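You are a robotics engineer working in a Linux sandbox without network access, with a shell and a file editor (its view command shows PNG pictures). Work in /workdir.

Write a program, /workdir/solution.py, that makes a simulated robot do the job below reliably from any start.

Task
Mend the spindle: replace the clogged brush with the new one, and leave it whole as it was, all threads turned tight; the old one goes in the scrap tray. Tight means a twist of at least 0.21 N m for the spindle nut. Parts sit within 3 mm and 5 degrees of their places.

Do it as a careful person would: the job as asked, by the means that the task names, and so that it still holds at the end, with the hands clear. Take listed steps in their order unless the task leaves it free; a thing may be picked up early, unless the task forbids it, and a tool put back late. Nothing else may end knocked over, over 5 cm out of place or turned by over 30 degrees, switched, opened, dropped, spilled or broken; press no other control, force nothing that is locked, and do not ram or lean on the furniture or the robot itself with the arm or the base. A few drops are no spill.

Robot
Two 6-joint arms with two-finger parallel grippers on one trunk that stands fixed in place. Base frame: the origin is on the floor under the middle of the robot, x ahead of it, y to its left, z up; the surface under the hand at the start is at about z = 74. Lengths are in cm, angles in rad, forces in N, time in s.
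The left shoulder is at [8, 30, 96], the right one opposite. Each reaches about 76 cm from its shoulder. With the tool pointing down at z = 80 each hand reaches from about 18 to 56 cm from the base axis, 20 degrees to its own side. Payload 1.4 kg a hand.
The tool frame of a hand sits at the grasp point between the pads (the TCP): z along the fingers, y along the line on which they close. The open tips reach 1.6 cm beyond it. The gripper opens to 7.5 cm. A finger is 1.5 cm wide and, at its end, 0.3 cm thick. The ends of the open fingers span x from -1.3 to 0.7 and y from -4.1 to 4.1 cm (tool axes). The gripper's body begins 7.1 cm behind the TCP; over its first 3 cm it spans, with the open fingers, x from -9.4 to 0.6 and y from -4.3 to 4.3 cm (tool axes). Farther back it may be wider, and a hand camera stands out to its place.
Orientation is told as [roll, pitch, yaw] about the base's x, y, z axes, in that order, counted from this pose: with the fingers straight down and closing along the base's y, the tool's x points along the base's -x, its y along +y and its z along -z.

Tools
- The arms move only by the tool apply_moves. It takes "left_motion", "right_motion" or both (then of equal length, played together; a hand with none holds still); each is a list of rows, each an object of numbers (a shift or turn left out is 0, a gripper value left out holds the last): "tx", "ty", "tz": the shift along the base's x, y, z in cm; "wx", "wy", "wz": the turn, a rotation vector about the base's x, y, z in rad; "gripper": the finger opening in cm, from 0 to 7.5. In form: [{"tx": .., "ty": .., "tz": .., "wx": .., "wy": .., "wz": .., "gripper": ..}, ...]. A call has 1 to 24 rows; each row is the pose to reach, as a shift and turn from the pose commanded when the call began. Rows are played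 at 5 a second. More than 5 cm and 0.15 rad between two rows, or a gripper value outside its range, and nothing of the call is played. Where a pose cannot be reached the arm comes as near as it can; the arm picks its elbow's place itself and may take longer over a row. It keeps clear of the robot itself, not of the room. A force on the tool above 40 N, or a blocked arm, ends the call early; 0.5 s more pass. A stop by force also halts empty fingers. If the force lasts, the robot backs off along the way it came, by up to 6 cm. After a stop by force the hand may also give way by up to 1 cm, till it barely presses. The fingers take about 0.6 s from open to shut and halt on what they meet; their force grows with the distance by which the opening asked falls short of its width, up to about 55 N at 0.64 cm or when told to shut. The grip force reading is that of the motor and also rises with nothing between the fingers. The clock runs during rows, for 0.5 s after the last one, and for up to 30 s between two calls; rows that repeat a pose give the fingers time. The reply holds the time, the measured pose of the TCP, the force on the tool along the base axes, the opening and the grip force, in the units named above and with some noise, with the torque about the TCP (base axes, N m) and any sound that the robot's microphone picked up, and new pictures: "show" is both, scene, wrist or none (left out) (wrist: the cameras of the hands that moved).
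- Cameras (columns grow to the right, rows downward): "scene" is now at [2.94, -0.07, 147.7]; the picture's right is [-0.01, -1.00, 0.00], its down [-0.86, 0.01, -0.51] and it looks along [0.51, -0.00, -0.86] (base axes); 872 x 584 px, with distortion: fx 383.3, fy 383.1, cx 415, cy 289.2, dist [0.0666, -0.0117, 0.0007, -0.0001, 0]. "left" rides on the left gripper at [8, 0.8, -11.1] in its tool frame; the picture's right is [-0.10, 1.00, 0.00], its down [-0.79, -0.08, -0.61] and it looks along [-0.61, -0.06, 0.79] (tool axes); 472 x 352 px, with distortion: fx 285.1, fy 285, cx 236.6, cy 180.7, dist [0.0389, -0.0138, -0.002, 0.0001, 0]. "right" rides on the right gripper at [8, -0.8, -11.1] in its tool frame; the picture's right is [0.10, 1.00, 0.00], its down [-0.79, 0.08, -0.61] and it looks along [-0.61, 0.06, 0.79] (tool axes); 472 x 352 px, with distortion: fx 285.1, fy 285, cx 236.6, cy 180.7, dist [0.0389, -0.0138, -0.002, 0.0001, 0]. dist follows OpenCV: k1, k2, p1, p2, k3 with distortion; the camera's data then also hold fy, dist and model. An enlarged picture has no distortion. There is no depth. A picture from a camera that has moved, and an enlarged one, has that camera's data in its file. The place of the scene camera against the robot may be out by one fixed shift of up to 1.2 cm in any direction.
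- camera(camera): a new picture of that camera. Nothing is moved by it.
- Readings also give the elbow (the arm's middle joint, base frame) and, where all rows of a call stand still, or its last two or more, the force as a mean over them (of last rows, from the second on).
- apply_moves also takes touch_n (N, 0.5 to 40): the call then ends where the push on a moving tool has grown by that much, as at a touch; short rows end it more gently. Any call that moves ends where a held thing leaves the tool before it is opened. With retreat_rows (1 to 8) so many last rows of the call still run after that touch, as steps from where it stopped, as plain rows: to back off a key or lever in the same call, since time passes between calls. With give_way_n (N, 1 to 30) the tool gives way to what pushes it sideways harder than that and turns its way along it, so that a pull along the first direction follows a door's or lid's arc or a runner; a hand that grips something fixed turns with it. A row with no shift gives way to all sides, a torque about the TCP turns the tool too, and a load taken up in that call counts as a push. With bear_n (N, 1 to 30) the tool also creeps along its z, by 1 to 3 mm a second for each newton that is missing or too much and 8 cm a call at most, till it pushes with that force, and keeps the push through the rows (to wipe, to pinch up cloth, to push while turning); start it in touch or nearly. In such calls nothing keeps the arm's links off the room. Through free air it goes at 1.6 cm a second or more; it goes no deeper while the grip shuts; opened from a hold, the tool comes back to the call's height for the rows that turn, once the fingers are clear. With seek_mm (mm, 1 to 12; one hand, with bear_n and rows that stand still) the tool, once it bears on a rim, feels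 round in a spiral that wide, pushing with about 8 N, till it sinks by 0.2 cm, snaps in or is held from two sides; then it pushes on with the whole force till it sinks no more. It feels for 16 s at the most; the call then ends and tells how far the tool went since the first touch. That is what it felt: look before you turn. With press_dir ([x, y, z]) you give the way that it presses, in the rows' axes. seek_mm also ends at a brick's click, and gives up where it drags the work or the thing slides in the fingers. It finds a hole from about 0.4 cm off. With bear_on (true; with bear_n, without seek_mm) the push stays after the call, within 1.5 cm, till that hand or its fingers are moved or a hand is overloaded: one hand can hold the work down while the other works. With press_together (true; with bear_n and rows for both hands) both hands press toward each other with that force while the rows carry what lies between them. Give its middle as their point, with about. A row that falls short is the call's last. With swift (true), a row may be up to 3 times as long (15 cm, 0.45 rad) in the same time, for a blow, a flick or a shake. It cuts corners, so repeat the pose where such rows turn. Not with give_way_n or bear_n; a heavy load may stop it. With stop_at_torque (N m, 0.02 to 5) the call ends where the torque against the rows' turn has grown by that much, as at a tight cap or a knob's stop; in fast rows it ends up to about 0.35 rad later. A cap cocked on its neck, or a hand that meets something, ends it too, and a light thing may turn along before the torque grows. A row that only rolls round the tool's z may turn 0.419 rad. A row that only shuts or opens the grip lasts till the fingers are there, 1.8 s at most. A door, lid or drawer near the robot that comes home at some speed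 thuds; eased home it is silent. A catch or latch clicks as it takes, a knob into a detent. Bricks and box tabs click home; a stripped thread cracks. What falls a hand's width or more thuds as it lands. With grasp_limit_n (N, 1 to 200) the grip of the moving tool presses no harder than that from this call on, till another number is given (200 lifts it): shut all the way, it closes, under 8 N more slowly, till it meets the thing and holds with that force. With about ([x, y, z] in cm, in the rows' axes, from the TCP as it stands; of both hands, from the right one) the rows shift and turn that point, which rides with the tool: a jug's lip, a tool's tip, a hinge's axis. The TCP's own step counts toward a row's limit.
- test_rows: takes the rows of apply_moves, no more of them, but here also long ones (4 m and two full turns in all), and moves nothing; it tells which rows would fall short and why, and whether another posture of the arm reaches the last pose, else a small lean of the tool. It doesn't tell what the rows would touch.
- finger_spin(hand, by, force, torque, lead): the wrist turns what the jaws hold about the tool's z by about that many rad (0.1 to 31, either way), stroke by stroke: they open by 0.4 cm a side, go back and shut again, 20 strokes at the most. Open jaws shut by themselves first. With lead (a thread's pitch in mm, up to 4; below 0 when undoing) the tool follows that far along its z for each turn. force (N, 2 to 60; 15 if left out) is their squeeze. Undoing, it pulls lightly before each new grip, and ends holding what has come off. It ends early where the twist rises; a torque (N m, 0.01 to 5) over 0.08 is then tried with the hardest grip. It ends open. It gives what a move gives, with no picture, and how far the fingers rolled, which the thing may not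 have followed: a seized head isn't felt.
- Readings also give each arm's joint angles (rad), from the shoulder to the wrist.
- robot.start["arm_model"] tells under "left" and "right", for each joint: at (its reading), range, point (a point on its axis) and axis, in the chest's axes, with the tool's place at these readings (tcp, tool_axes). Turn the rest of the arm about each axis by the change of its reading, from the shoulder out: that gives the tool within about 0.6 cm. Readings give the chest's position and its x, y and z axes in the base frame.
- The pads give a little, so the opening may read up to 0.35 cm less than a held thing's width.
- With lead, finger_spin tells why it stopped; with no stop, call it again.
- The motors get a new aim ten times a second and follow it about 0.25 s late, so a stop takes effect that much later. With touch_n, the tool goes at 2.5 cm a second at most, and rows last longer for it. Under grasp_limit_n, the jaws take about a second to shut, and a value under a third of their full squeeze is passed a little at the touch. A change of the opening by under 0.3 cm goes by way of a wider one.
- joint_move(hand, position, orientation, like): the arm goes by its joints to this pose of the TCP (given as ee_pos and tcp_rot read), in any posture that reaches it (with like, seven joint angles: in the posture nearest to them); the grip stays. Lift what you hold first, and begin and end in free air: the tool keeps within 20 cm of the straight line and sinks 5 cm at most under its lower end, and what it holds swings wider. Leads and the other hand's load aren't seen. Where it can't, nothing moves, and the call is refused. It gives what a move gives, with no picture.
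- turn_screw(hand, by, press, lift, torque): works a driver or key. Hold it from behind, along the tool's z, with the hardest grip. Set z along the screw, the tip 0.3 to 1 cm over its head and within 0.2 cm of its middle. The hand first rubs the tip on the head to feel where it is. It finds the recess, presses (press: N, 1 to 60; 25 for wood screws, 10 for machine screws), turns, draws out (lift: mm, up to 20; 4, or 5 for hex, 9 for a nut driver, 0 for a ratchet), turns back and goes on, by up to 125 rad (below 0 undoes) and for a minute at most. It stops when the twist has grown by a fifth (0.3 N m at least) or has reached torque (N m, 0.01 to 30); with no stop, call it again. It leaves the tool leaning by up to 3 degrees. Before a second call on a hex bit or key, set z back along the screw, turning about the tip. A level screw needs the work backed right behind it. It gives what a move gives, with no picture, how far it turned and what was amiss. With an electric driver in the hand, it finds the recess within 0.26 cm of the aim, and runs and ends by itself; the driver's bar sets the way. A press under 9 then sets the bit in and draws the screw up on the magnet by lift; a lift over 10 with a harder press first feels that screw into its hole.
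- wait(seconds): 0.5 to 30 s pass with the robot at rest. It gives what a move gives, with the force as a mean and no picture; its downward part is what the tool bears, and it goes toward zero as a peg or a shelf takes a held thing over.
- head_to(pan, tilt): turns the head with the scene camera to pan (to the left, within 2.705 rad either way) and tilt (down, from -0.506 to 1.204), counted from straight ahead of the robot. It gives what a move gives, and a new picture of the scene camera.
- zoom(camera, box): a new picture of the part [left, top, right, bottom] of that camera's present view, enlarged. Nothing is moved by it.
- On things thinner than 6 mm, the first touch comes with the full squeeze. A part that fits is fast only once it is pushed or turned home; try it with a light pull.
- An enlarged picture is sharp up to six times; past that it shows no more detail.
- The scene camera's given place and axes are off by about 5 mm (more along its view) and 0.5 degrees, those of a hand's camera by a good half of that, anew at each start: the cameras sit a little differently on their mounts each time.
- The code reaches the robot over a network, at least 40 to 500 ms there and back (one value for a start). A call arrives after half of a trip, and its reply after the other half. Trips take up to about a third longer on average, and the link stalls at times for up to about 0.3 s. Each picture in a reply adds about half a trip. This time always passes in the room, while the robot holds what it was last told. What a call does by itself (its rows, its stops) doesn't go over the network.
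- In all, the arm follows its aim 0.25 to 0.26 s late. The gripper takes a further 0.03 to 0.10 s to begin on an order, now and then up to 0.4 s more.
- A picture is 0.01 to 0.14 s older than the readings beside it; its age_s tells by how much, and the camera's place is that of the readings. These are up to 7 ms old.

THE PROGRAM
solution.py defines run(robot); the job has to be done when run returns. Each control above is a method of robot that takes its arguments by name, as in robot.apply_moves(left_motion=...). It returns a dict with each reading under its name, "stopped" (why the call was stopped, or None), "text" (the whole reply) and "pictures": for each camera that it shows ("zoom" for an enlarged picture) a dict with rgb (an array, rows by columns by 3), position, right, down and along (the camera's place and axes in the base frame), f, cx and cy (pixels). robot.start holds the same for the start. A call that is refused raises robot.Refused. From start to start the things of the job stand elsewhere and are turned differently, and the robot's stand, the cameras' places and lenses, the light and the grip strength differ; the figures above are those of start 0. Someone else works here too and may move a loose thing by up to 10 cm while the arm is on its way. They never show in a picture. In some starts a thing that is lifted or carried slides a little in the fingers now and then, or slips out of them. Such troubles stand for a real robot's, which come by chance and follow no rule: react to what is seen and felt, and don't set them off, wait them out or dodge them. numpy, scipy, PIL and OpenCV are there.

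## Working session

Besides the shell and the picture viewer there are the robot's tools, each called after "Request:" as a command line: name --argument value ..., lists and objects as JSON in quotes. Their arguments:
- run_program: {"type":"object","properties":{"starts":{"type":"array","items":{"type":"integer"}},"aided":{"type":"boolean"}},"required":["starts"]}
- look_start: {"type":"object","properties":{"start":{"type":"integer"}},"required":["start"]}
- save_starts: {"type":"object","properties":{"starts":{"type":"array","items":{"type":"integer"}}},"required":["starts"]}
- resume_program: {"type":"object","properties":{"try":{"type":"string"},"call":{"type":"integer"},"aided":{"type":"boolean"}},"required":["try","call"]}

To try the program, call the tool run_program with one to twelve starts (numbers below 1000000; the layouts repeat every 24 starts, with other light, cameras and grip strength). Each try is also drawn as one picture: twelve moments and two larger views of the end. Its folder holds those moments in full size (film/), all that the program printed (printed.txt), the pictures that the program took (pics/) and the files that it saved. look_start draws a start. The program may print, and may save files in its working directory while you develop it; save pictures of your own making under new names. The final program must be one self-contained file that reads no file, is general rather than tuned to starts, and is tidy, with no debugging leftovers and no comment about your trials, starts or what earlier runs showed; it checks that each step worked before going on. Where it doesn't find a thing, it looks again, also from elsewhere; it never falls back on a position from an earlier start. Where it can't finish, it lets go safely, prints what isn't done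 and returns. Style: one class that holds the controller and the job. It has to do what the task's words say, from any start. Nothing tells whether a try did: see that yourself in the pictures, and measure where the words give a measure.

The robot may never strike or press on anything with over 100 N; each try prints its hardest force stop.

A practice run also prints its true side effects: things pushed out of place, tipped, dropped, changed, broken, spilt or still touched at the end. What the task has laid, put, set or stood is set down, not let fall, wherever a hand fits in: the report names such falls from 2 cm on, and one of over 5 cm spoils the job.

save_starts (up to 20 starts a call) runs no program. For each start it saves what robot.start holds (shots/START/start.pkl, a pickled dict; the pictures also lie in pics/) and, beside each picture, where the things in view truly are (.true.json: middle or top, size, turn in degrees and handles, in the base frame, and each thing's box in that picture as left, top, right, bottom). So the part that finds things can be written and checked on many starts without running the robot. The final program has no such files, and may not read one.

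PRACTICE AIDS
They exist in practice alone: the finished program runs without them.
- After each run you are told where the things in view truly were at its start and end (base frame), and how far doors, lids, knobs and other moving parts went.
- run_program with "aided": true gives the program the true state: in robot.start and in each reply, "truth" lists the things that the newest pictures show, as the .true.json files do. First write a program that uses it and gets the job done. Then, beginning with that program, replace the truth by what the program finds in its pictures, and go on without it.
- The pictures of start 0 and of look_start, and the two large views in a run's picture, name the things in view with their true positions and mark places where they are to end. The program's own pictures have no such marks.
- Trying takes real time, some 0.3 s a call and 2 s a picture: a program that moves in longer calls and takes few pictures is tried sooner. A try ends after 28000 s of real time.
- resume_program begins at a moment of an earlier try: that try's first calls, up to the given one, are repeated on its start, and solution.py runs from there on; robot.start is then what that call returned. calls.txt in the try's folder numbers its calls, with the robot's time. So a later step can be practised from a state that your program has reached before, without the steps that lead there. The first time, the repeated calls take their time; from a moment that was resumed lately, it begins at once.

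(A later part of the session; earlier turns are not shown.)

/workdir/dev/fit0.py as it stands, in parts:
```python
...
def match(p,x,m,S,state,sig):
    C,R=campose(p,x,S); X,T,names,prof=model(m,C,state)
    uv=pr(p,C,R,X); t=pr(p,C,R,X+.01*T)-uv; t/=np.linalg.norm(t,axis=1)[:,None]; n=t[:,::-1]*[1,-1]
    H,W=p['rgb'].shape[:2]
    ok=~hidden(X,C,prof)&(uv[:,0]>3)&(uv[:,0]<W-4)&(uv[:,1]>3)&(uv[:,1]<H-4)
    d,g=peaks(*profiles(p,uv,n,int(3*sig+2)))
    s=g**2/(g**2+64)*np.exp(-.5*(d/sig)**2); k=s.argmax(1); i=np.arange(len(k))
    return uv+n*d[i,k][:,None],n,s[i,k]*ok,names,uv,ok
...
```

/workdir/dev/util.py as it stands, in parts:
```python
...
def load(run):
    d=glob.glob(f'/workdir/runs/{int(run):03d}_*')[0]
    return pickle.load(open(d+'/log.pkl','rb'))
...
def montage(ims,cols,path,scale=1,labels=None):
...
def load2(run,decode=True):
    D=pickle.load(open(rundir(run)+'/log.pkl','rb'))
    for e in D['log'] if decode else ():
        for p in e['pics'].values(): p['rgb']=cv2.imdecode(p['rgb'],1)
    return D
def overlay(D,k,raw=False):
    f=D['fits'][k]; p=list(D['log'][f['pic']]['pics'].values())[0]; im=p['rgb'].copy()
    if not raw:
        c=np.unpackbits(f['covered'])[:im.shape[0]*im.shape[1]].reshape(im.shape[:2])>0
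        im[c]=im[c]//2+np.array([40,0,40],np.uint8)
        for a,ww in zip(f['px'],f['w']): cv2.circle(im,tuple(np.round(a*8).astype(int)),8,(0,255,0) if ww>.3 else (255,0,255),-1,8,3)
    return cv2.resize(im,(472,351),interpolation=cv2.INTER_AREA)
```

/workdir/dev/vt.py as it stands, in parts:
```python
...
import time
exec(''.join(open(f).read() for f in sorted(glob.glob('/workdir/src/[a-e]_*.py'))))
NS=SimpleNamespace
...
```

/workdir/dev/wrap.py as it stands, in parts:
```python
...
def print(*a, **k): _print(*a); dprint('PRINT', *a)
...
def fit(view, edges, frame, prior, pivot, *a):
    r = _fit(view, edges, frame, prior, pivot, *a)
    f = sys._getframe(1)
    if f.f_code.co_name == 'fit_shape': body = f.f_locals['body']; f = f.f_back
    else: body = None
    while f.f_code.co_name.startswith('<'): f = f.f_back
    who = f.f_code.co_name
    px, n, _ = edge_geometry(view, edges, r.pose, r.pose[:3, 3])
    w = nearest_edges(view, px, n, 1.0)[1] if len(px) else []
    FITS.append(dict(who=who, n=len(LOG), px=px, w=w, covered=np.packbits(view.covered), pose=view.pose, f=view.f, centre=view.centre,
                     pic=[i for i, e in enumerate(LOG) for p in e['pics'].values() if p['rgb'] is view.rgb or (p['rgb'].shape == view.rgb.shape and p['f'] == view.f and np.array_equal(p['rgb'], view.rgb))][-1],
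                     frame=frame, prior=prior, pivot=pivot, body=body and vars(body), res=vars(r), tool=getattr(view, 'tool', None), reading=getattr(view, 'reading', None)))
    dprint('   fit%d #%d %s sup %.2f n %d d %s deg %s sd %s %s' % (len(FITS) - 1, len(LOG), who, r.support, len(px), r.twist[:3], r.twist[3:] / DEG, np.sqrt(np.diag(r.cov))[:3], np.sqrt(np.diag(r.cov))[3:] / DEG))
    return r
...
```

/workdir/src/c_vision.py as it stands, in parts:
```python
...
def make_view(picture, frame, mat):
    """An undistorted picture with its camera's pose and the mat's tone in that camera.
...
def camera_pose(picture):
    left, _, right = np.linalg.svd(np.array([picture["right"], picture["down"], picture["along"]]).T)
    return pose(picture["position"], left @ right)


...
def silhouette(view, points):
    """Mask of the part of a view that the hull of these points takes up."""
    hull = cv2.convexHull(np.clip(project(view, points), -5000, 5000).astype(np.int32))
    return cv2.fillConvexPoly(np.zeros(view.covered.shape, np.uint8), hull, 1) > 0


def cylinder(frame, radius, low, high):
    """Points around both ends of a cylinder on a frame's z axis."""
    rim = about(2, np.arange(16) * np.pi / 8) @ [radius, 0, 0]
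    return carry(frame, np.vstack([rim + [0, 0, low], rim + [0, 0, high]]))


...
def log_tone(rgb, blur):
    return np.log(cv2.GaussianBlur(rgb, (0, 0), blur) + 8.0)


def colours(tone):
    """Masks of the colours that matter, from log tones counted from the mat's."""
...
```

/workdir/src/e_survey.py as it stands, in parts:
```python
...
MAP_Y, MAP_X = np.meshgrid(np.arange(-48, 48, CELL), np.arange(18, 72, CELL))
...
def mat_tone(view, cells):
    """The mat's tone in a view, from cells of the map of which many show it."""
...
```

```bash
cd /workdir && cat dev/util.py dev/pics.py; ls runs/017_start1 runs/017_start1/film
```

```text
import pickle,cv2,numpy as np,glob,sys
np.set_printoptions(precision=3,suppress=True,linewidth=200)
def load(run):
    d=glob.glob(f'/workdir/runs/{int(run):03d}_*')[0]
    return pickle.load(open(d+'/log.pkl','rb'))
def pics(log,cam=None):
    out=[]
    for i,e in enumerate(log):
        for c,p in e['pics'].items():
            name=e['kw'].get('camera',c)
            if cam is None or name==cam or (cam=='hand' and name!='scene'): out.append((i,e,p))
    return out
def montage(ims,cols,path,scale=1,labels=None):
    h=max(i.shape[0] for i in ims); w=max(i.shape[1] for i in ims)
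    rows=(len(ims)+cols-1)//cols
    M=np.zeros((rows*h,cols*w,3),np.uint8)
    for k,i in enumerate(ims):
        i=np.ascontiguousarray(i).copy()
        cv2.putText(i,str(labels[k] if labels else k),(4,18),0,0.6,(255,255,0),2)
        M[k//cols*h:k//cols*h+i.shape[0],k%cols*w:k%cols*w+i.shape[1]]=i
    if scale!=1: M=cv2.resize(M,None,fx=scale,fy=scale,interpolation=cv2.INTER_AREA)
    cv2.imwrite(path,M[:,:,::-1])
import json
def jpic(path):
    p=json.load(open(path.replace('.png','.json'))); p={k:(np.array(v) if isinstance(v,list) else v) for k,v in p.items()}
    p['rgb']=cv2.imread(path)[:,:,::-1].copy(); return p
def camR(p):
    M=np.array([p['right'],p['down'],p['along']]).T
    u,s,v=np.linalg.svd(M); return u@v
def ray(p,u,v): return camR(p)@np.array([(u-p['cx'])/p['f'],(v-p['cy'])/p['f'],1])
def onz(p,u,v,z):
    d=ray(p,u,v); return p['position']+d*(z-p['position'][2])/d[2]
def proj(p,X):
    c=(np.asarray(X)-p['position'])@camR(p); return c[...,:2]/c[...,2:]*p['f']+[p['cx'],p['cy']]
def rundir(run):
    r,_,st=str(run).partition(':')
    return sorted(glob.glob(f'/workdir/runs/{int(r):03d}_start'+(st or '*')))[0]
def load2(run,decode=True):
    D=pickle.load(open(rundir(run)+'/log.pkl','rb'))
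    for e in D['log'] if decode else ():
        for p in e['pics'].values(): p['rgb']=cv2.imdecode(p['rgb'],1)
    return D
def overlay(D,k,raw=False):
    f=D['fits'][k]; p=list(D['log'][f['pic']]['pics'].values())[0]; im=p['rgb'].copy()
    if not raw:
        c=np.unpackbits(f['covered'])[:im.shape[0]*im.shape[1]].reshape(im.shape[:2])>0
        im[c]=im[c]//2+np.array([40,0,40],np.uint8)
        for a,ww in zip(f['px'],f['w']): cv2.circle(im,tuple(np.round(a*8).astype(int)),8,(0,255,0) if ww>.3 else (255,0,255),-1,8,3)
    return cv2.resize(im,(472,351),interpolation=cv2.INTER_AREA)
# usage: pics.py run firstcall lastcall : raw pictures -> view/a.png
from util import *
D=load2(sys.argv[1]); P=[(e['n'],p) for e in D['log'] for p in e['pics'].values() if int(sys.argv[2])<=e['n']<=int(sys.argv[3])][:20]
montage([cv2.resize(p['rgb'],(472,351),interpolation=cv2.INTER_AREA) for n,p in P],min(4,len(P)),'/workdir/view/a.png',labels=['#%d'%n for n,p in P])
runs/017_start1:
calls.txt
dev.txt
film
film.png
log.pkl
pics
printed.txt
solution.py

runs/017_start1/film:
00_0s.png
01_24s.png
02_50s.png
03_85s.png
04_112s.png
05_147s.png
06_185s.png
07_235s.png
08_300s.png
09_393s.png
10_489s.png
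11_587s.png
```

```bash
cd /workdir && cat > dev/rows.py <<'E'
from util import *
D=load2(sys.argv[1],False); n=int(sys.argv[2]); L=D['log']
for e in L[n-2:n+1]:
    print('#',e['n'],e['call'],e['time_s'])
    for h in ('left','right'): print('  ',h,e[h+'_ee_pos'],e[h+'_tcp_rot'],e[h+'_joint angles'],e[h+'_elbow'],e[h+'_contact_force'])
    if e['n']==n:
        print(e['text'])
        for k,v in e['kw'].items():
            if isinstance(v,list):
                for r in v: print('    ',np.round(list(r.values()),2))
E
python dev/rows.py 17:1 113 | cut -c1-250; python dev/rows.py 17:13 112 | cut -c1-250 | grep -v "^left\|^right\|^chest\|^head"
```

```text
# 112 zoom 230.7
   left [25.66, 41.45, 97.6] [0.004, -0.176, 0.524] [-0.525, -0.166, 0.0, 1.977, 1.154, 1.574, -0.002] [4.37, 28.89, 121.68] [1.0, 0.2, 0.2]
   right [43.69, -0.49, 94.23] [-0.026, -0.251, 0.67] [0.674, 0.822, 0.0, 0.803, 1.264, 1.597, 0.003] [22.73, -16.64, 114.16] [6.6, 5.7, 2.4]
# 113 apply_moves 235.1
   left [25.64, 41.48, 97.59] [0.004, -0.176, 0.524] [-0.525, -0.166, 0.0, 1.977, 1.154, 1.574, -0.002] [3.83, 28.67, 121.97] [0.9, -0.9, -0.6]
   right [41.45, 0.71, 93.49] [-0.639, -0.363, 1.012] [0.923, 0.578, 0.0, 1.388, 0.756, 2.176, -0.101] [15.78, -16.99, 118.1] [0.0, -3.8, 0.5]
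time_s: 235.1
left_ee_pos: [25.64, 41.48, 97.59]
left_tcp_rot: [0.004, -0.176, 0.524]
left_contact_force: [0.9, -0.9, -0.6]
left_mean force: [0.05, 0.61, -0.35]
left_wrist_torque: [0.01, -0.01, 0.02]
left_grip_width: 7.5
left_grip_force: 0.1
left_joint angles: [-0.525, -0.166, 0.0, 1.977, 1.154, 1.574, -0.002]
left_elbow: [3.83, 28.67, 121.97]
right_ee_pos: [41.45, 0.71, 93.49]
right_tcp_rot: [-0.639, -0.363, 1.012]
right_contact_force: [0.0, -3.8, 0.5]
right_mean force: [24.37, -18.78, 13.44]
right_wrist_torque: [-0.03, -0.13, -0.09]
right_grip_width: 5.33
right_grip_force: 16.6
right_joint angles: [0.923, 0.578, 0.0, 1.388, 0.756, 2.176, -0.101]
right_elbow: [15.78, -16.99, 118.1]
right joints allow a turn about the tool's z of: [2.094, -1.92]
chest position: [0.0, 0.0, 95.99]
chest axes: [[1.0, 0.0002, 0.0], [-0.0002, 1.0, 0.0001], [0.0, -0.0001, 1.0]]
head pan, tilt: [-0.002, 1.049]
stops so far: 1
stopped in row 16 (right hand): the arm was blocked (hand on something outside); the commanded pose is now the measured one
     [-0.7   0.38  0.43 -0.   -0.    0.02]
     [-1.9   1.04  0.85 -0.   -0.    0.05]
     [-3.55  1.99  0.3  -0.   -0.    0.09]
     [-4.81  2.73 -1.14 -0.   -0.    0.12]
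     [-5.99  3.43 -2.5  -0.   -0.    0.15]
     [-7.18  4.12 -3.82 -0.   -0.    0.18]
     [-8.54  4.91 -5.33 -0.   -0.    0.21]
     [-9.73  5.6  -6.62 -0.   -0.    0.24]
     [-11.1    6.38  -7.9   -0.    -0.     0.27]
     [-12.47   7.15  -8.76  -0.    -0.     0.31]
     [-14.19   8.11  -9.36  -0.    -0.     0.35]
     [-15.91   9.05  -9.37  -0.    -0.     0.39]
     [-17.29   9.8   -8.91  -0.    -0.01   0.43]
     [-17.82  10.08  -8.67  -0.    -0.01   0.44]
     [-17.82  10.08  -8.67  -0.    -0.01   0.44]
     [-17.82  10.08  -8.67  -0.    -0.01   0.44]
# 114 apply_moves 237.2
   left [25.66, 41.47, 97.59] [0.003, -0.176, 0.525] [-0.525, -0.166, 0.0, 1.977, 1.154, 1.574, -0.002] [3.82, 28.44, 122.07] [0.4, -0.6, 0.1]
   right [41.04, 1.24, 95.05] [-0.557, -0.361, 1.0] [0.915, 0.576, 0.0, 1.297, 0.859, 2.096, -0.093] [15.85, -17.04, 117.74] [-0.4, -0.5, -1.1]
# 111 apply_moves 234.5
   left [25.58, 41.4, 97.47] [0.0, -0.173, 0.524] [-0.527, -0.166, 0.0, 1.983, 1.154, 1.571, -0.003] [4.25, 28.85, 121.96] [0.7, 0.0, 0.1]
   right [38.94, -6.45, 91.2] [-0.007, -0.229, 0.661] [0.623, 0.49, 0.0, 1.468, 0.956, 1.569, -0.037] [17.71, -21.73, 119.33] [0.9, -0.7, -7.9]
# 112 apply_moves 238.5
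   left [25.58, 41.39, 97.47] [0.0, -0.173, 0.524] [-0.525, -0.166, 0.0, 1.983, 1.154, 1.571, -0.003] [3.82, 28.93, 122.04] [1.1, 0.4, 1.3]
   right [38.61, -5.87, 91.06] [-0.56, -0.04, 1.007] [0.867, 0.581, 0.0, 1.447, 0.988, 2.121, -0.164] [16.83, -17.28, 118.03] [3.0, 2.9, 2.1]
time_s: 238.5
stops so far: 1
stopped in row 14 (right hand): the arm was blocked (hand on something outside); the commanded pose is now the measured one
     [-0.53  0.8  -0.    0.    0.    0.02]
     [-1.36  2.06 -0.11  0.    0.    0.06]
     [-2.28  3.47 -0.74  0.    0.    0.1 ]
     [-3.21  4.9  -2.1   0.    0.    0.14]
     [-3.93  6.01 -3.38  0.    0.    0.17]
     [-4.65  7.12 -4.69  0.    0.    0.2 ]
     [-5.48  8.39 -6.19  0.    0.    0.23]
     [-6.2   9.51 -7.49  0.    0.    0.27]
     [-7.02 10.78 -8.87  0.    0.    0.3 ]
     [-7.84 12.04 -9.79  0.    0.    0.34]
     [ -8.67  13.32 -10.12   0.     0.     0.37]
     [ -9.09  13.96 -10.17   0.     0.     0.39]
     [ -9.09  13.96 -10.17   0.     0.     0.39]
     [ -9.09  13.96 -10.17   0.     0.     0.39]
# 113 apply_moves 240.3
   left [25.58, 41.4, 97.47] [0.0, -0.173, 0.524] [-0.527, -0.166, 0.0, 1.983, 1.154, 1.571, -0.003] [4.04, 28.63, 122.02] [0.1, 0.3, -0.4]
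   right [38.47, -5.17, 93.56] [-0.513, -0.068, 1.0] [0.864, 0.564, 0.0, 1.354, 1.082, 2.07, -0.155] [16.57, -17.74, 118.44] [1.7, 2.0, -0.6]
```

View /workdir/runs/017_start1/film/07_235s.png

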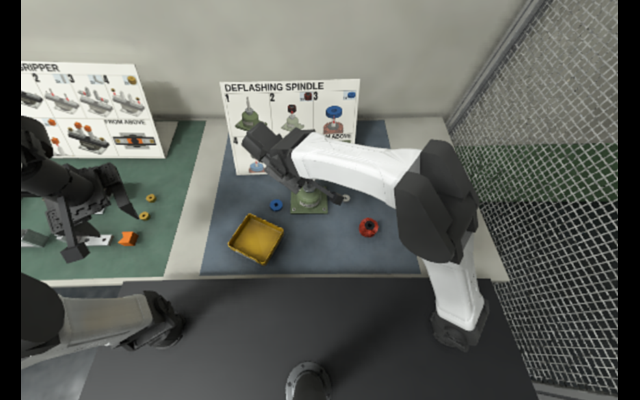

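```bash
cd /workdir && cat > dev/slides.py <<'E'
# change of the grip between consecutive in-hand fits
from util import *
import os
from scipy.spatial.transform import Rotation as R
for d in sorted(sum([glob.glob(f'/workdir/runs/{int(r):03d}_*') for r in sys.argv[1:]],[])):
    D=pickle.load(open(d+'/log.pkl','rb')); by={}
    for f in D['fits']:
        if f['who']=='inspect_grip':
            if f['n'] not in by or f['res']['support']>by[f['n']]['res']['support']+.05: by[f['n']]=f
    out=[]
    for n,f in by.items():
        t=f['res']['twist']; h=f['body']['solids'][-1][1]
        mid=lambda P:(P@[0,0,h/2,1])[:3]
        dm=mid(f['res']['pose'])-mid(f['frame']); a=np.degrees(np.arccos(np.clip(f['res']['pose'][:3,2]@f['frame'][:3,2],-1,1)))
        if np.linalg.norm(dm)>.45 or a>6 or f['res']['support']<.5: out.append('#%d h%.1f d(%.1f %.1f %.1f) %.0fdeg sup%.2f'%(n,h,*dm,a,f['res']['support']))
    print(os.path.basename(d),len(by),'; '.join(out))
E
python dev/slides.py 16 17; python dev/tq.py $(for s in 1 2 3 4 9 10 11 12 13 17 18 20; do echo 17:$s; done) | cut -c1-200; grep -h "shows" runs/017_*/dev.txt | awk '{k=$2" "$3; print}' | grep -i "nut" | sed 's/^ *//' | sort | awk 'NR%6==0' | head -40
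```

```text
016_start0 16 
016_start13 28 
016_start16 16 
016_start19 18 
016_start5 16 #95 h1.1 d(-0.0 0.0 -0.8) 0deg sup0.80; #127 h4.0 d(-0.0 -0.0 -0.8) 0deg sup0.80
016_start6 16 #160 h1.6 d(-0.0 0.0 -0.1) 1deg sup0.43
016_start7 17 #133 h4.0 d(0.4 0.4 -0.3) 0deg sup0.67
016_start8 16 
017_start1 21 #112 h4.0 d(0.1 0.1 -1.6) 0deg sup0.67; #142 h4.0 d(-0.0 0.0 -0.6) 1deg sup0.67
017_start10 16 
017_start11 16 
017_start12 16 #116 h4.0 d(0.5 0.4 -0.1) 0deg sup0.60
017_start13 16 
017_start17 16 
017_start18 16 
017_start2 16 
017_start20 16 
017_start3 20 
017_start4 20 #138 h4.0 d(-0.2 -0.3 0.4) 0deg sup0.87
017_start9 16 
17:1 r open [0.02 0.14 3.81] [0.03 0.15] running [0.04 0.09] -34:0.03/0.04 -34:0.18/0.20 -35:0.42/0.54
17:2 l open [0.01 0.11 4.69] [0.02 0.18] running [0.02 0.05] -6:-0.05/-0.11 -7:0.21/0.19 -9:0.29/0.31 -10:0.35/0.38 -11:0.30/0.35 -11:0.31/0.30 -12:0.17/0.17 -12:0.13/0.18 -12:0.19/0.16 -12:0.37/0.34 
17:3 r open [0.02 0.06 2.91] [0.03 0.13] running [0.05 0.1 ] -43:-0.02/-0.07 -43:0.27/0.25 -44:0.38/0.40 -45:0.37/0.41 -45:0.28/0.29 -45:0.22/0.27 -45:0.16/0.23 -45:0.21/0.20 -45:0.31/0.31 -46:0.42/0.
17:4 r open [0.03 0.1  2.91] [0.03 0.12] running [0.03 0.07] -36:-0.02/-0.06 -37:0.22/0.24 -37:0.27/0.29 -37:0.28/0.36 -37:0.23/0.27 -37:0.19/0.23 -38:0.34/0.31 -38:0.41/0.42
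17:9 l open [0.03 0.12 5.23] [0.03 0.21] running [0.02 0.13] -25:-0.10/-0.08 -25:0.23/0.21 -27:0.30/0.33 -28:0.38/0.37 -30:0.44/0.47
17:10 r open [0.02 0.09 3.49] [0.02 0.15] running [0.05 0.18] -2:-0.04/0.01 -3:0.20/0.22 -4:0.26/0.28 -5:0.28/0.36 -6:0.29/0.28 -6:0.13/0.17 -6:0.09/0.08 -6:0.16/0.22 -6:0.29/0.32 -7:0.34/0.37 -9:0.37
17:11 r open [0.01 0.09 2.51] [0.04 0.13] running [0.05 0.2 ] -35:0.02/-0.01 -35:0.19/0.15 -37:0.27/0.30 -39:0.30/0.37 -41:0.37/0.41 -43:0.38/0.41 -45:0.49/0.50
17:12 r open [0.01 0.15 4.83] [0.03 0.21] running [0.04 0.18] -3:-0.08/-0.09 -3:0.19/0.22 -5:0.27/0.31 -7:0.26/0.36 -8:0.34/0.31 -8:0.23/0.26 -8:0.12/0.11 -8:0.21/0.16 -9:0.30/0.33 -9:0.36/0.39 -11:0.
17:13 r open [0.01 0.06 1.99] [0.02 0.09] running [0.03 0.11] -32:-0.04/-0.09 -32:0.17/0.15 -33:0.27/0.28 -35:0.31/0.27 -35:0.22/0.25 -35:0.17/0.18 -35:0.25/0.25 -36:0.31/0.26 -37:0.39/0.44 -38:0.46/0
17:17 l open [0.03 0.15 5.36] [0.03 0.23] running [0.03 0.13] -33:-0.02/-0.04 -33:0.17/0.17 -33:0.26/0.34 -33:0.17/0.17 -33:0.17/0.21 -33:0.32/0.39 -35:0.36/0.41 -36:0.39/0.40 -38:0.39/0.38 -39:0.48/0
17:18 l open [0.02 0.04 4.4 ] [0.03 0.22] running [0.03 0.04] -36:0.00/-0.03 -37:0.19/0.19 -38:0.24/0.23 -41:0.32/0.30 -42:0.34/0.34 -44:0.38/0.41 -46:0.54/0.63
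17:20 l open [0.02 0.17 4.04] [0.02 0.13] running [0.05 0.15] -97:0.05/0.06 -98:0.46/0.50
shows spindle nut True seen 1.01 mat 0.34 grey 0.65 dark 0.11 white 0.56
shows spindle nut True seen 1.02 mat 0.03 grey 0.89 dark 0.67 white 0.27 blue 0.04
shows spindle nut True seen 1.02 mat 0.06 grey 0.69 dark 0.14 white 0.62 blue 0.08
shows spindle nut True seen 1.02 mat 0.07 grey 0.76 dark 0.22 white 0.59 blue 0.07
shows spindle nut True seen 1.02 mat 0.08 grey 0.65 dark 0.06 white 0.60 blue 0.09
shows spindle nut True seen 1.02 mat 0.09 grey 0.72 dark 0.13 white 0.66 blue 0.08
shows spindle nut True seen 1.02 mat 0.10 grey 0.69 dark 0.17 white 0.54 blue 0.08
shows spindle nut True seen 1.02 mat 0.10 grey 0.77 dark 0.71 white 0.09 blue 0.09
shows spindle nut True seen 1.02 mat 0.12 grey 0.69 dark 0.19 white 0.51 blue 0.10
shows spindle nut True seen 1.02 mat 0.13 grey 0.72 dark 0.43 white 0.42 blue 0.08
shows spindle nut True seen 1.02 mat 0.14 grey 0.70 dark 0.19 white 0.55 blue 0.09
shows spindle nut True seen 1.02 mat 0.17 grey 0.62 dark 0.09 white 0.56 blue 0.09
shows spindle nut True seen 1.02 mat 0.19 grey 0.63 dark 0.08 white 0.57 blue 0.09
shows spindle nut True seen 1.02 mat 0.29 grey 0.70 dark 0.19 white 0.56
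shows spindle nut True seen 1.02 mat 0.34 grey 0.65 dark 0.50 white 0.24
shows spindle nut True seen 1.03 mat 0.06 grey 0.64 dark 0.12 white 0.54 blue 0.10
shows spindle nut True seen 1.03 mat 0.09 grey 0.78 dark 0.57 white 0.25 blue 0.09
shows spindle nut True seen 1.03 mat 0.15 grey 0.71 dark 0.69 blue 0.09
```

```bash
cd /workdir && python - <<'E'
import glob,re,collections,numpy as np
col={'spindle nut':'grey','clogged brush':'grey','new brush':'red','clamp flange':'blue'}
S=collections.defaultdict(list)
for p in glob.glob('runs/017_*/dev.txt'):
    for l in open(p):
        m=re.match(r'\s*shows (\w+ \w+) (\w+) seen (\S+) (.*)',l)
        if m:
            t=m.group(4).split(); d=dict(zip(t[::2],map(float,t[1::2])))
            S[m.group(1),m.group(2)].append((d.get(col[m.group(1)],0),float(m.group(3)),p[5:16],m.group(4)))
for k,v in S.items():
    v.sort(); print(k,len(v),np.percentile([x[0] for x in v],[0,5,50]),'seen min',min(x[1] for x in v)); [print('    ',x) for x in v[:3]]
E
```

```text
('new brush', 'True') 39 [0.67 0.67 0.72] seen min 0.77
     (0.67, 1.01, '017_start12', 'grey 0.25 dark 0.19 white 0.06 red 0.67')
     (0.67, 1.01, '017_start13', 'grey 0.25 dark 0.21 white 0.04 red 0.67')
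     (0.67, 1.01, '017_start3/', 'grey 0.24 dark 0.21 white 0.03 red 0.67')
('spindle nut', 'True') 111 [0.59 0.62 0.7 ] seen min 1.01
     (0.59, 1.03, '017_start20', 'mat 0.23 grey 0.59 dark 0.19 white 0.42 blue 0.11')
     (0.6, 1.02, '017_start10', 'mat 0.39 grey 0.60 dark 0.10 white 0.52')
     (0.6, 1.02, '017_start3/', 'mat 0.19 grey 0.60 dark 0.57 white 0.04 blue 0.09')
('clamp flange', 'True') 51 [0.68 0.71 0.95] seen min 1.01
     (0.68, 1.01, '017_start12', 'grey 0.11 dark 0.07 white 0.04 blue 0.68')
     (0.7, 1.01, '017_start18', 'grey 0.10 dark 0.06 white 0.05 blue 0.70')
     (0.71, 1.01, '017_start13', 'grey 0.10 dark 0.06 white 0.04 blue 0.71')
('clogged brush', 'True') 42 [0.52   0.5405 0.805 ] seen min 1.01
     (0.52, 1.01, '017_start4/', 'grey 0.52 dark 0.46 white 0.07 yellow 0.18')
     (0.53, 1.01, '017_start12', 'grey 0.53 dark 0.45 white 0.09 yellow 0.27')
     (0.54, 1.01, '017_start18', 'grey 0.54 dark 0.49 white 0.07 yellow 0.22')
```

```bash
cd /workdir && grep -n "see_loose\|Setback" runs/016_start7/dev.txt | cut -c1-200 | head -40; cat dev/t15.py | head -50
```

```text
11:  #10 see_loose new brush True table rise 0.00 (array([ 42.42, -16.72,  75.95]), 'tip 0') ([42.4, -16.3, 76.0], 0)
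72:PRINT Setback: the hand was stopped on its way (stopped in row 9 (left hand): the held thing left the tool; the commanded pose is now the measured one).
80:  #87 see_loose new brush True table rise 0.00 (array([ 42.4 , -16.71,  75.99]), 'tip 0') ([42.4, -16.3, 76.0], 0)
86:  #88 see_loose spindle nut True tray rise 0.00 (array([22.7 , 24.82, 75.33]), 'tip 1') ([22.6, 25.3, 75.2], 0)
110:  #102 see_loose clamp flange True table rise 0.00 (array([40.08, 15.87, 74.39]), 'tip 0') ([39.9, 16.3, 74.5], 0)
124:PRINT Setback: the clogged brush did not come up (stopped in row 11 (right hand): the held thing left the tool; the commanded pose is now the measured one).
132:  #120 see_loose new brush True table rise 0.00 (array([ 42.42, -16.72,  75.95]), 'tip 0') ([42.4, -16.3, 76.0], 0)
144:  #121 see_loose clogged brush False lost rise 0.00  ([39.3, 4.0, 85.2], 0)
156:  #122 see_loose clogged brush False lost rise 0.00  ([39.3, 4.0, 85.2], 0)
161:  #123 see_loose clamp flange True table rise 0.00 (array([40.07, 15.85, 74.38]), 'tip 1') ([39.9, 16.3, 74.5], 0)
167:  #124 see_loose spindle nut True tray rise 0.00 (array([22.7 , 24.82, 75.33]), 'tip 1') ([22.6, 25.3, 75.2], 0)
206:  #143 see_loose clogged brush True tray rise 0.00 (array([24.27, 21.63, 76.47]), 'tip 0') ([24.0, 21.2, 76.4], 0)
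213:  #145 see_loose new brush True table rise 0.00 (array([ 42.28, -16.94,  75.82]), 'tip 1') ([42.4, -16.3, 76.0], 0)
247:  #162 see_loose clamp flange False lost rise 0.00  ([39.7, 22.3, 74.5], 0)
248:PRINT Setback: the clamp flange is not where it was.
256:  #166 see_loose clogged brush True tray rise 0.00 (array([24.22, 20.86, 76.17]), 'tip 1') ([24.0, 21.2, 76.4], 0)
261:  #167 see_loose clamp flange True table rise 0.00 (array([39.86, 21.85, 74.44]), 'tip 1') ([39.7, 22.3, 74.5], 0)
267:  #168 see_loose spindle nut True tray rise 0.00 (array([22.7 , 24.83, 75.3 ]), 'tip 0') ([22.6, 25.3, 75.2], 0)
274:  #170 see_loose clamp flange True table rise 0.00 (array([39.91, 21.86, 74.37]), 'tip 0') ([39.7, 22.3, 74.5], 0)
318:  #187 see_loose spindle nut False lost rise 0.00  ([22.6, 25.3, 75.2], 0)
319:PRINT Setback: the spindle nut is not where it was.
327:  #192 see_loose clogged brush True tray rise 0.00 (array([24.21, 20.86, 76.18]), 'tip 1') ([24.0, 21.2, 76.4], 0)
349:  #193 see_loose spindle nut True tray rise 0.00 (array([24.26, 13.11, 75.35]), 'tip 89') ([22.6, 25.3, 75.2], 0)
372:  #196 see_loose spindle nut False lost rise 0.00  ([22.6, 25.3, 75.2], 0)
373:PRINT Setback: the spindle nut is not where it was.
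388:  #201 see_loose clogged brush False lost rise 0.00  ([24.0, 21.2, 76.4], 0)
393:  #202 see_loose clogged brush True tray rise 0.00 (array([24.21, 20.85, 76.18]), 'tip 1') ([24.0, 21.2, 76.4], 0)
414:  #203 see_loose spindle nut False lost rise 0.00  ([22.6, 25.3, 75.2], 0)
444:  #210 see_loose spindle nut False lost rise 0.00  ([22.6, 25.3, 75.2], 0)
465:  #211 see_loose spindle nut False lost rise 0.00  ([22.6, 25.3, 75.2], 0)
486:  #212 see_loose spindle nut False lost rise 0.00  ([22.6, 25.3, 75.2], 0)
507:  #213 see_loose spindle nut False lost rise 0.00  ([22.6, 25.3, 75.2], 0)
513:  #216 see_loose spindle nut True tray rise 0.00 (array([22.48, 24.7 , 75.35]), 'tip 0') ([22.6, 25.3, 75.2], 0)
537:  #218 see_loose spindle nut True tray rise 0.00 (array([22.62, 24.91, 75.27]), 'tip 0') ([22.6, 25.3, 75.2], 0)
556:  #230 see_loose spindle nut True table rise 0.00 (array([40.  , 15.74, 74.71]), 'tip 0') ([39.9, 16.1, 74.8], 0)
564:  #232 see_loose spindle nut True table rise 0.00 (array([40.04, 15.72, 74.74]), 'tip 0') ([39.9, 16.1, 74.8], 0)
677:  #332 see_loose clogged brush False lost rise 0.00  ([24.4, 19.6, 76.4], 0)
682:  #333 see_loose clogged brush True tray rise 0.00 (array([24.6 , 19.28, 76.19]), 'tip 1') ([24.4, 19.6, 76.4], 0)
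from d15 import *
import time
_fs=fit_shape; SUP=[]
def fit_shape(*a):
    r=_fs(*a); SUP.append('%.2f'%r.support); return r
_fl=fit_silhouette
def fit_silhouette(*a):
    r=_fl(*a); SUP.append('s%.2f/%.0f'%(r.support,r.gain/100)); return r
import d15; d15.fit_shape=fit_shape; d15.fit_silhouette=fit_silhouette
rng=np.random.default_rng(0)
for s in map(int,sys.argv[3:]):
    O,job,fl=prep(int(sys.argv[1]),s)
    for o in O:
        if not any(o['tag'].startswith(x) for x in sys.argv[2].split(',')): continue
        n=o['tag'].split(' ',1)[1]; x=tr(o,n)
        if not x: continue
        th=P(n); SUP.clear(); t=time.time()
        r=recognise(V(o),th,np.r_[x['centre'][:2]+rng.normal(size=2)*.5,74])
        print(s,o['tag'][:12],'true tilt',x['tilt'],'yaw',x['yaw'],'|',None if r is None else ('tilt %.0f az %.0f'%(np.arccos(r[2,2])/DEG,np.arctan2(r[1,2],r[0,2])/DEG),(middle_of(th,r)-x['centre']).round(1).tolist()),' '.join(SUP),'%.1fs'%(time.time()-t),flush=True)
```

```bash
cd /workdir && cat > dev/shares.py <<'E'
from util import *
exec(''.join(open(p).read() for p in sorted(glob.glob('/workdir/src/[a-e]_*.py'))))
D=load2(sys.argv[1]); L=D['log']; ims=[]
for n in map(int,sys.argv[2].split(',')):
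    F=[f for f in D['fits'] if f['n']==n and f['who']=='recognise']
    f=max(F,key=lambda f:f['res']['support']); p=list(L[f['pic']]['pics'].values())[0]
    cam=L[f['pic']]['kw']['camera']
    # mat tone from a wide picture of the same camera
    W=[q for e in L for q in e['pics'].values() if e['kw'].get('camera')==cam]
    w=min(W[:8],key=lambda q:q['f']); v=make_view(w,camera_pose(w),None); mat=mat_tone(v,np.hypot(MAP_X-38,MAP_Y/2)<14)
    v=make_view(p,f['pose'],mat); c=np.unpackbits(f['covered'])[:v.covered.size].reshape(v.covered.shape)>0
    b=f['body']; hull=np.vstack([cylinder(f['res']['pose'],r,lo,hi) for lo,hi,r,_ in b['solids']])
    seen=silhouette(v,hull)&~c
    print(n,cam,'sup %.2f'%f['res']['support'],' '.join('%s %.2f'%(k,(seen&m).sum()/seen.sum()) for k,m in colours(log_tone(v.rgb,1.5)-mat).items() if (seen&m).sum()>.03*seen.sum()))
    ims.append(overlay(D,D['fits'].index(f) if False else [i for i,g in enumerate(D['fits']) if g is f][0]))
montage(ims,4,'/workdir/view/a.png',labels=sys.argv[2].split(','))
E
python dev/shares.py 16:7 88,124,187,193,196,216,218,201,202,332,333,166
```

```text
88 scene sup 0.79 grey 0.68 dark 0.11 white 0.58 yellow 0.22
124 scene sup 0.79 grey 0.68 dark 0.12 white 0.57 yellow 0.22
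187 left sup 0.53 grey 0.53 dark 0.51 yellow 0.35
193 scene sup 0.57 grey 0.06 dark 0.06 yellow 0.72
196 right sup 0.24 yellow 1.00
216 left sup 0.79 mat 0.30 grey 0.33 dark 0.04 white 0.30 yellow 0.30
218 left sup 0.51 grey 0.52 dark 0.50 white 0.03 yellow 0.34
201 scene sup 0.22 grey 0.37 dark 0.37 yellow 0.47
202 scene sup 0.72 grey 0.77 dark 0.65 white 0.13 yellow 0.09
332 scene sup 0.26 grey 0.36 dark 0.36 yellow 0.49
333 scene sup 0.72 grey 0.76 dark 0.65 white 0.12 yellow 0.13
166 scene sup 0.72 grey 0.77 dark 0.65 white 0.13 yellow 0.09
```

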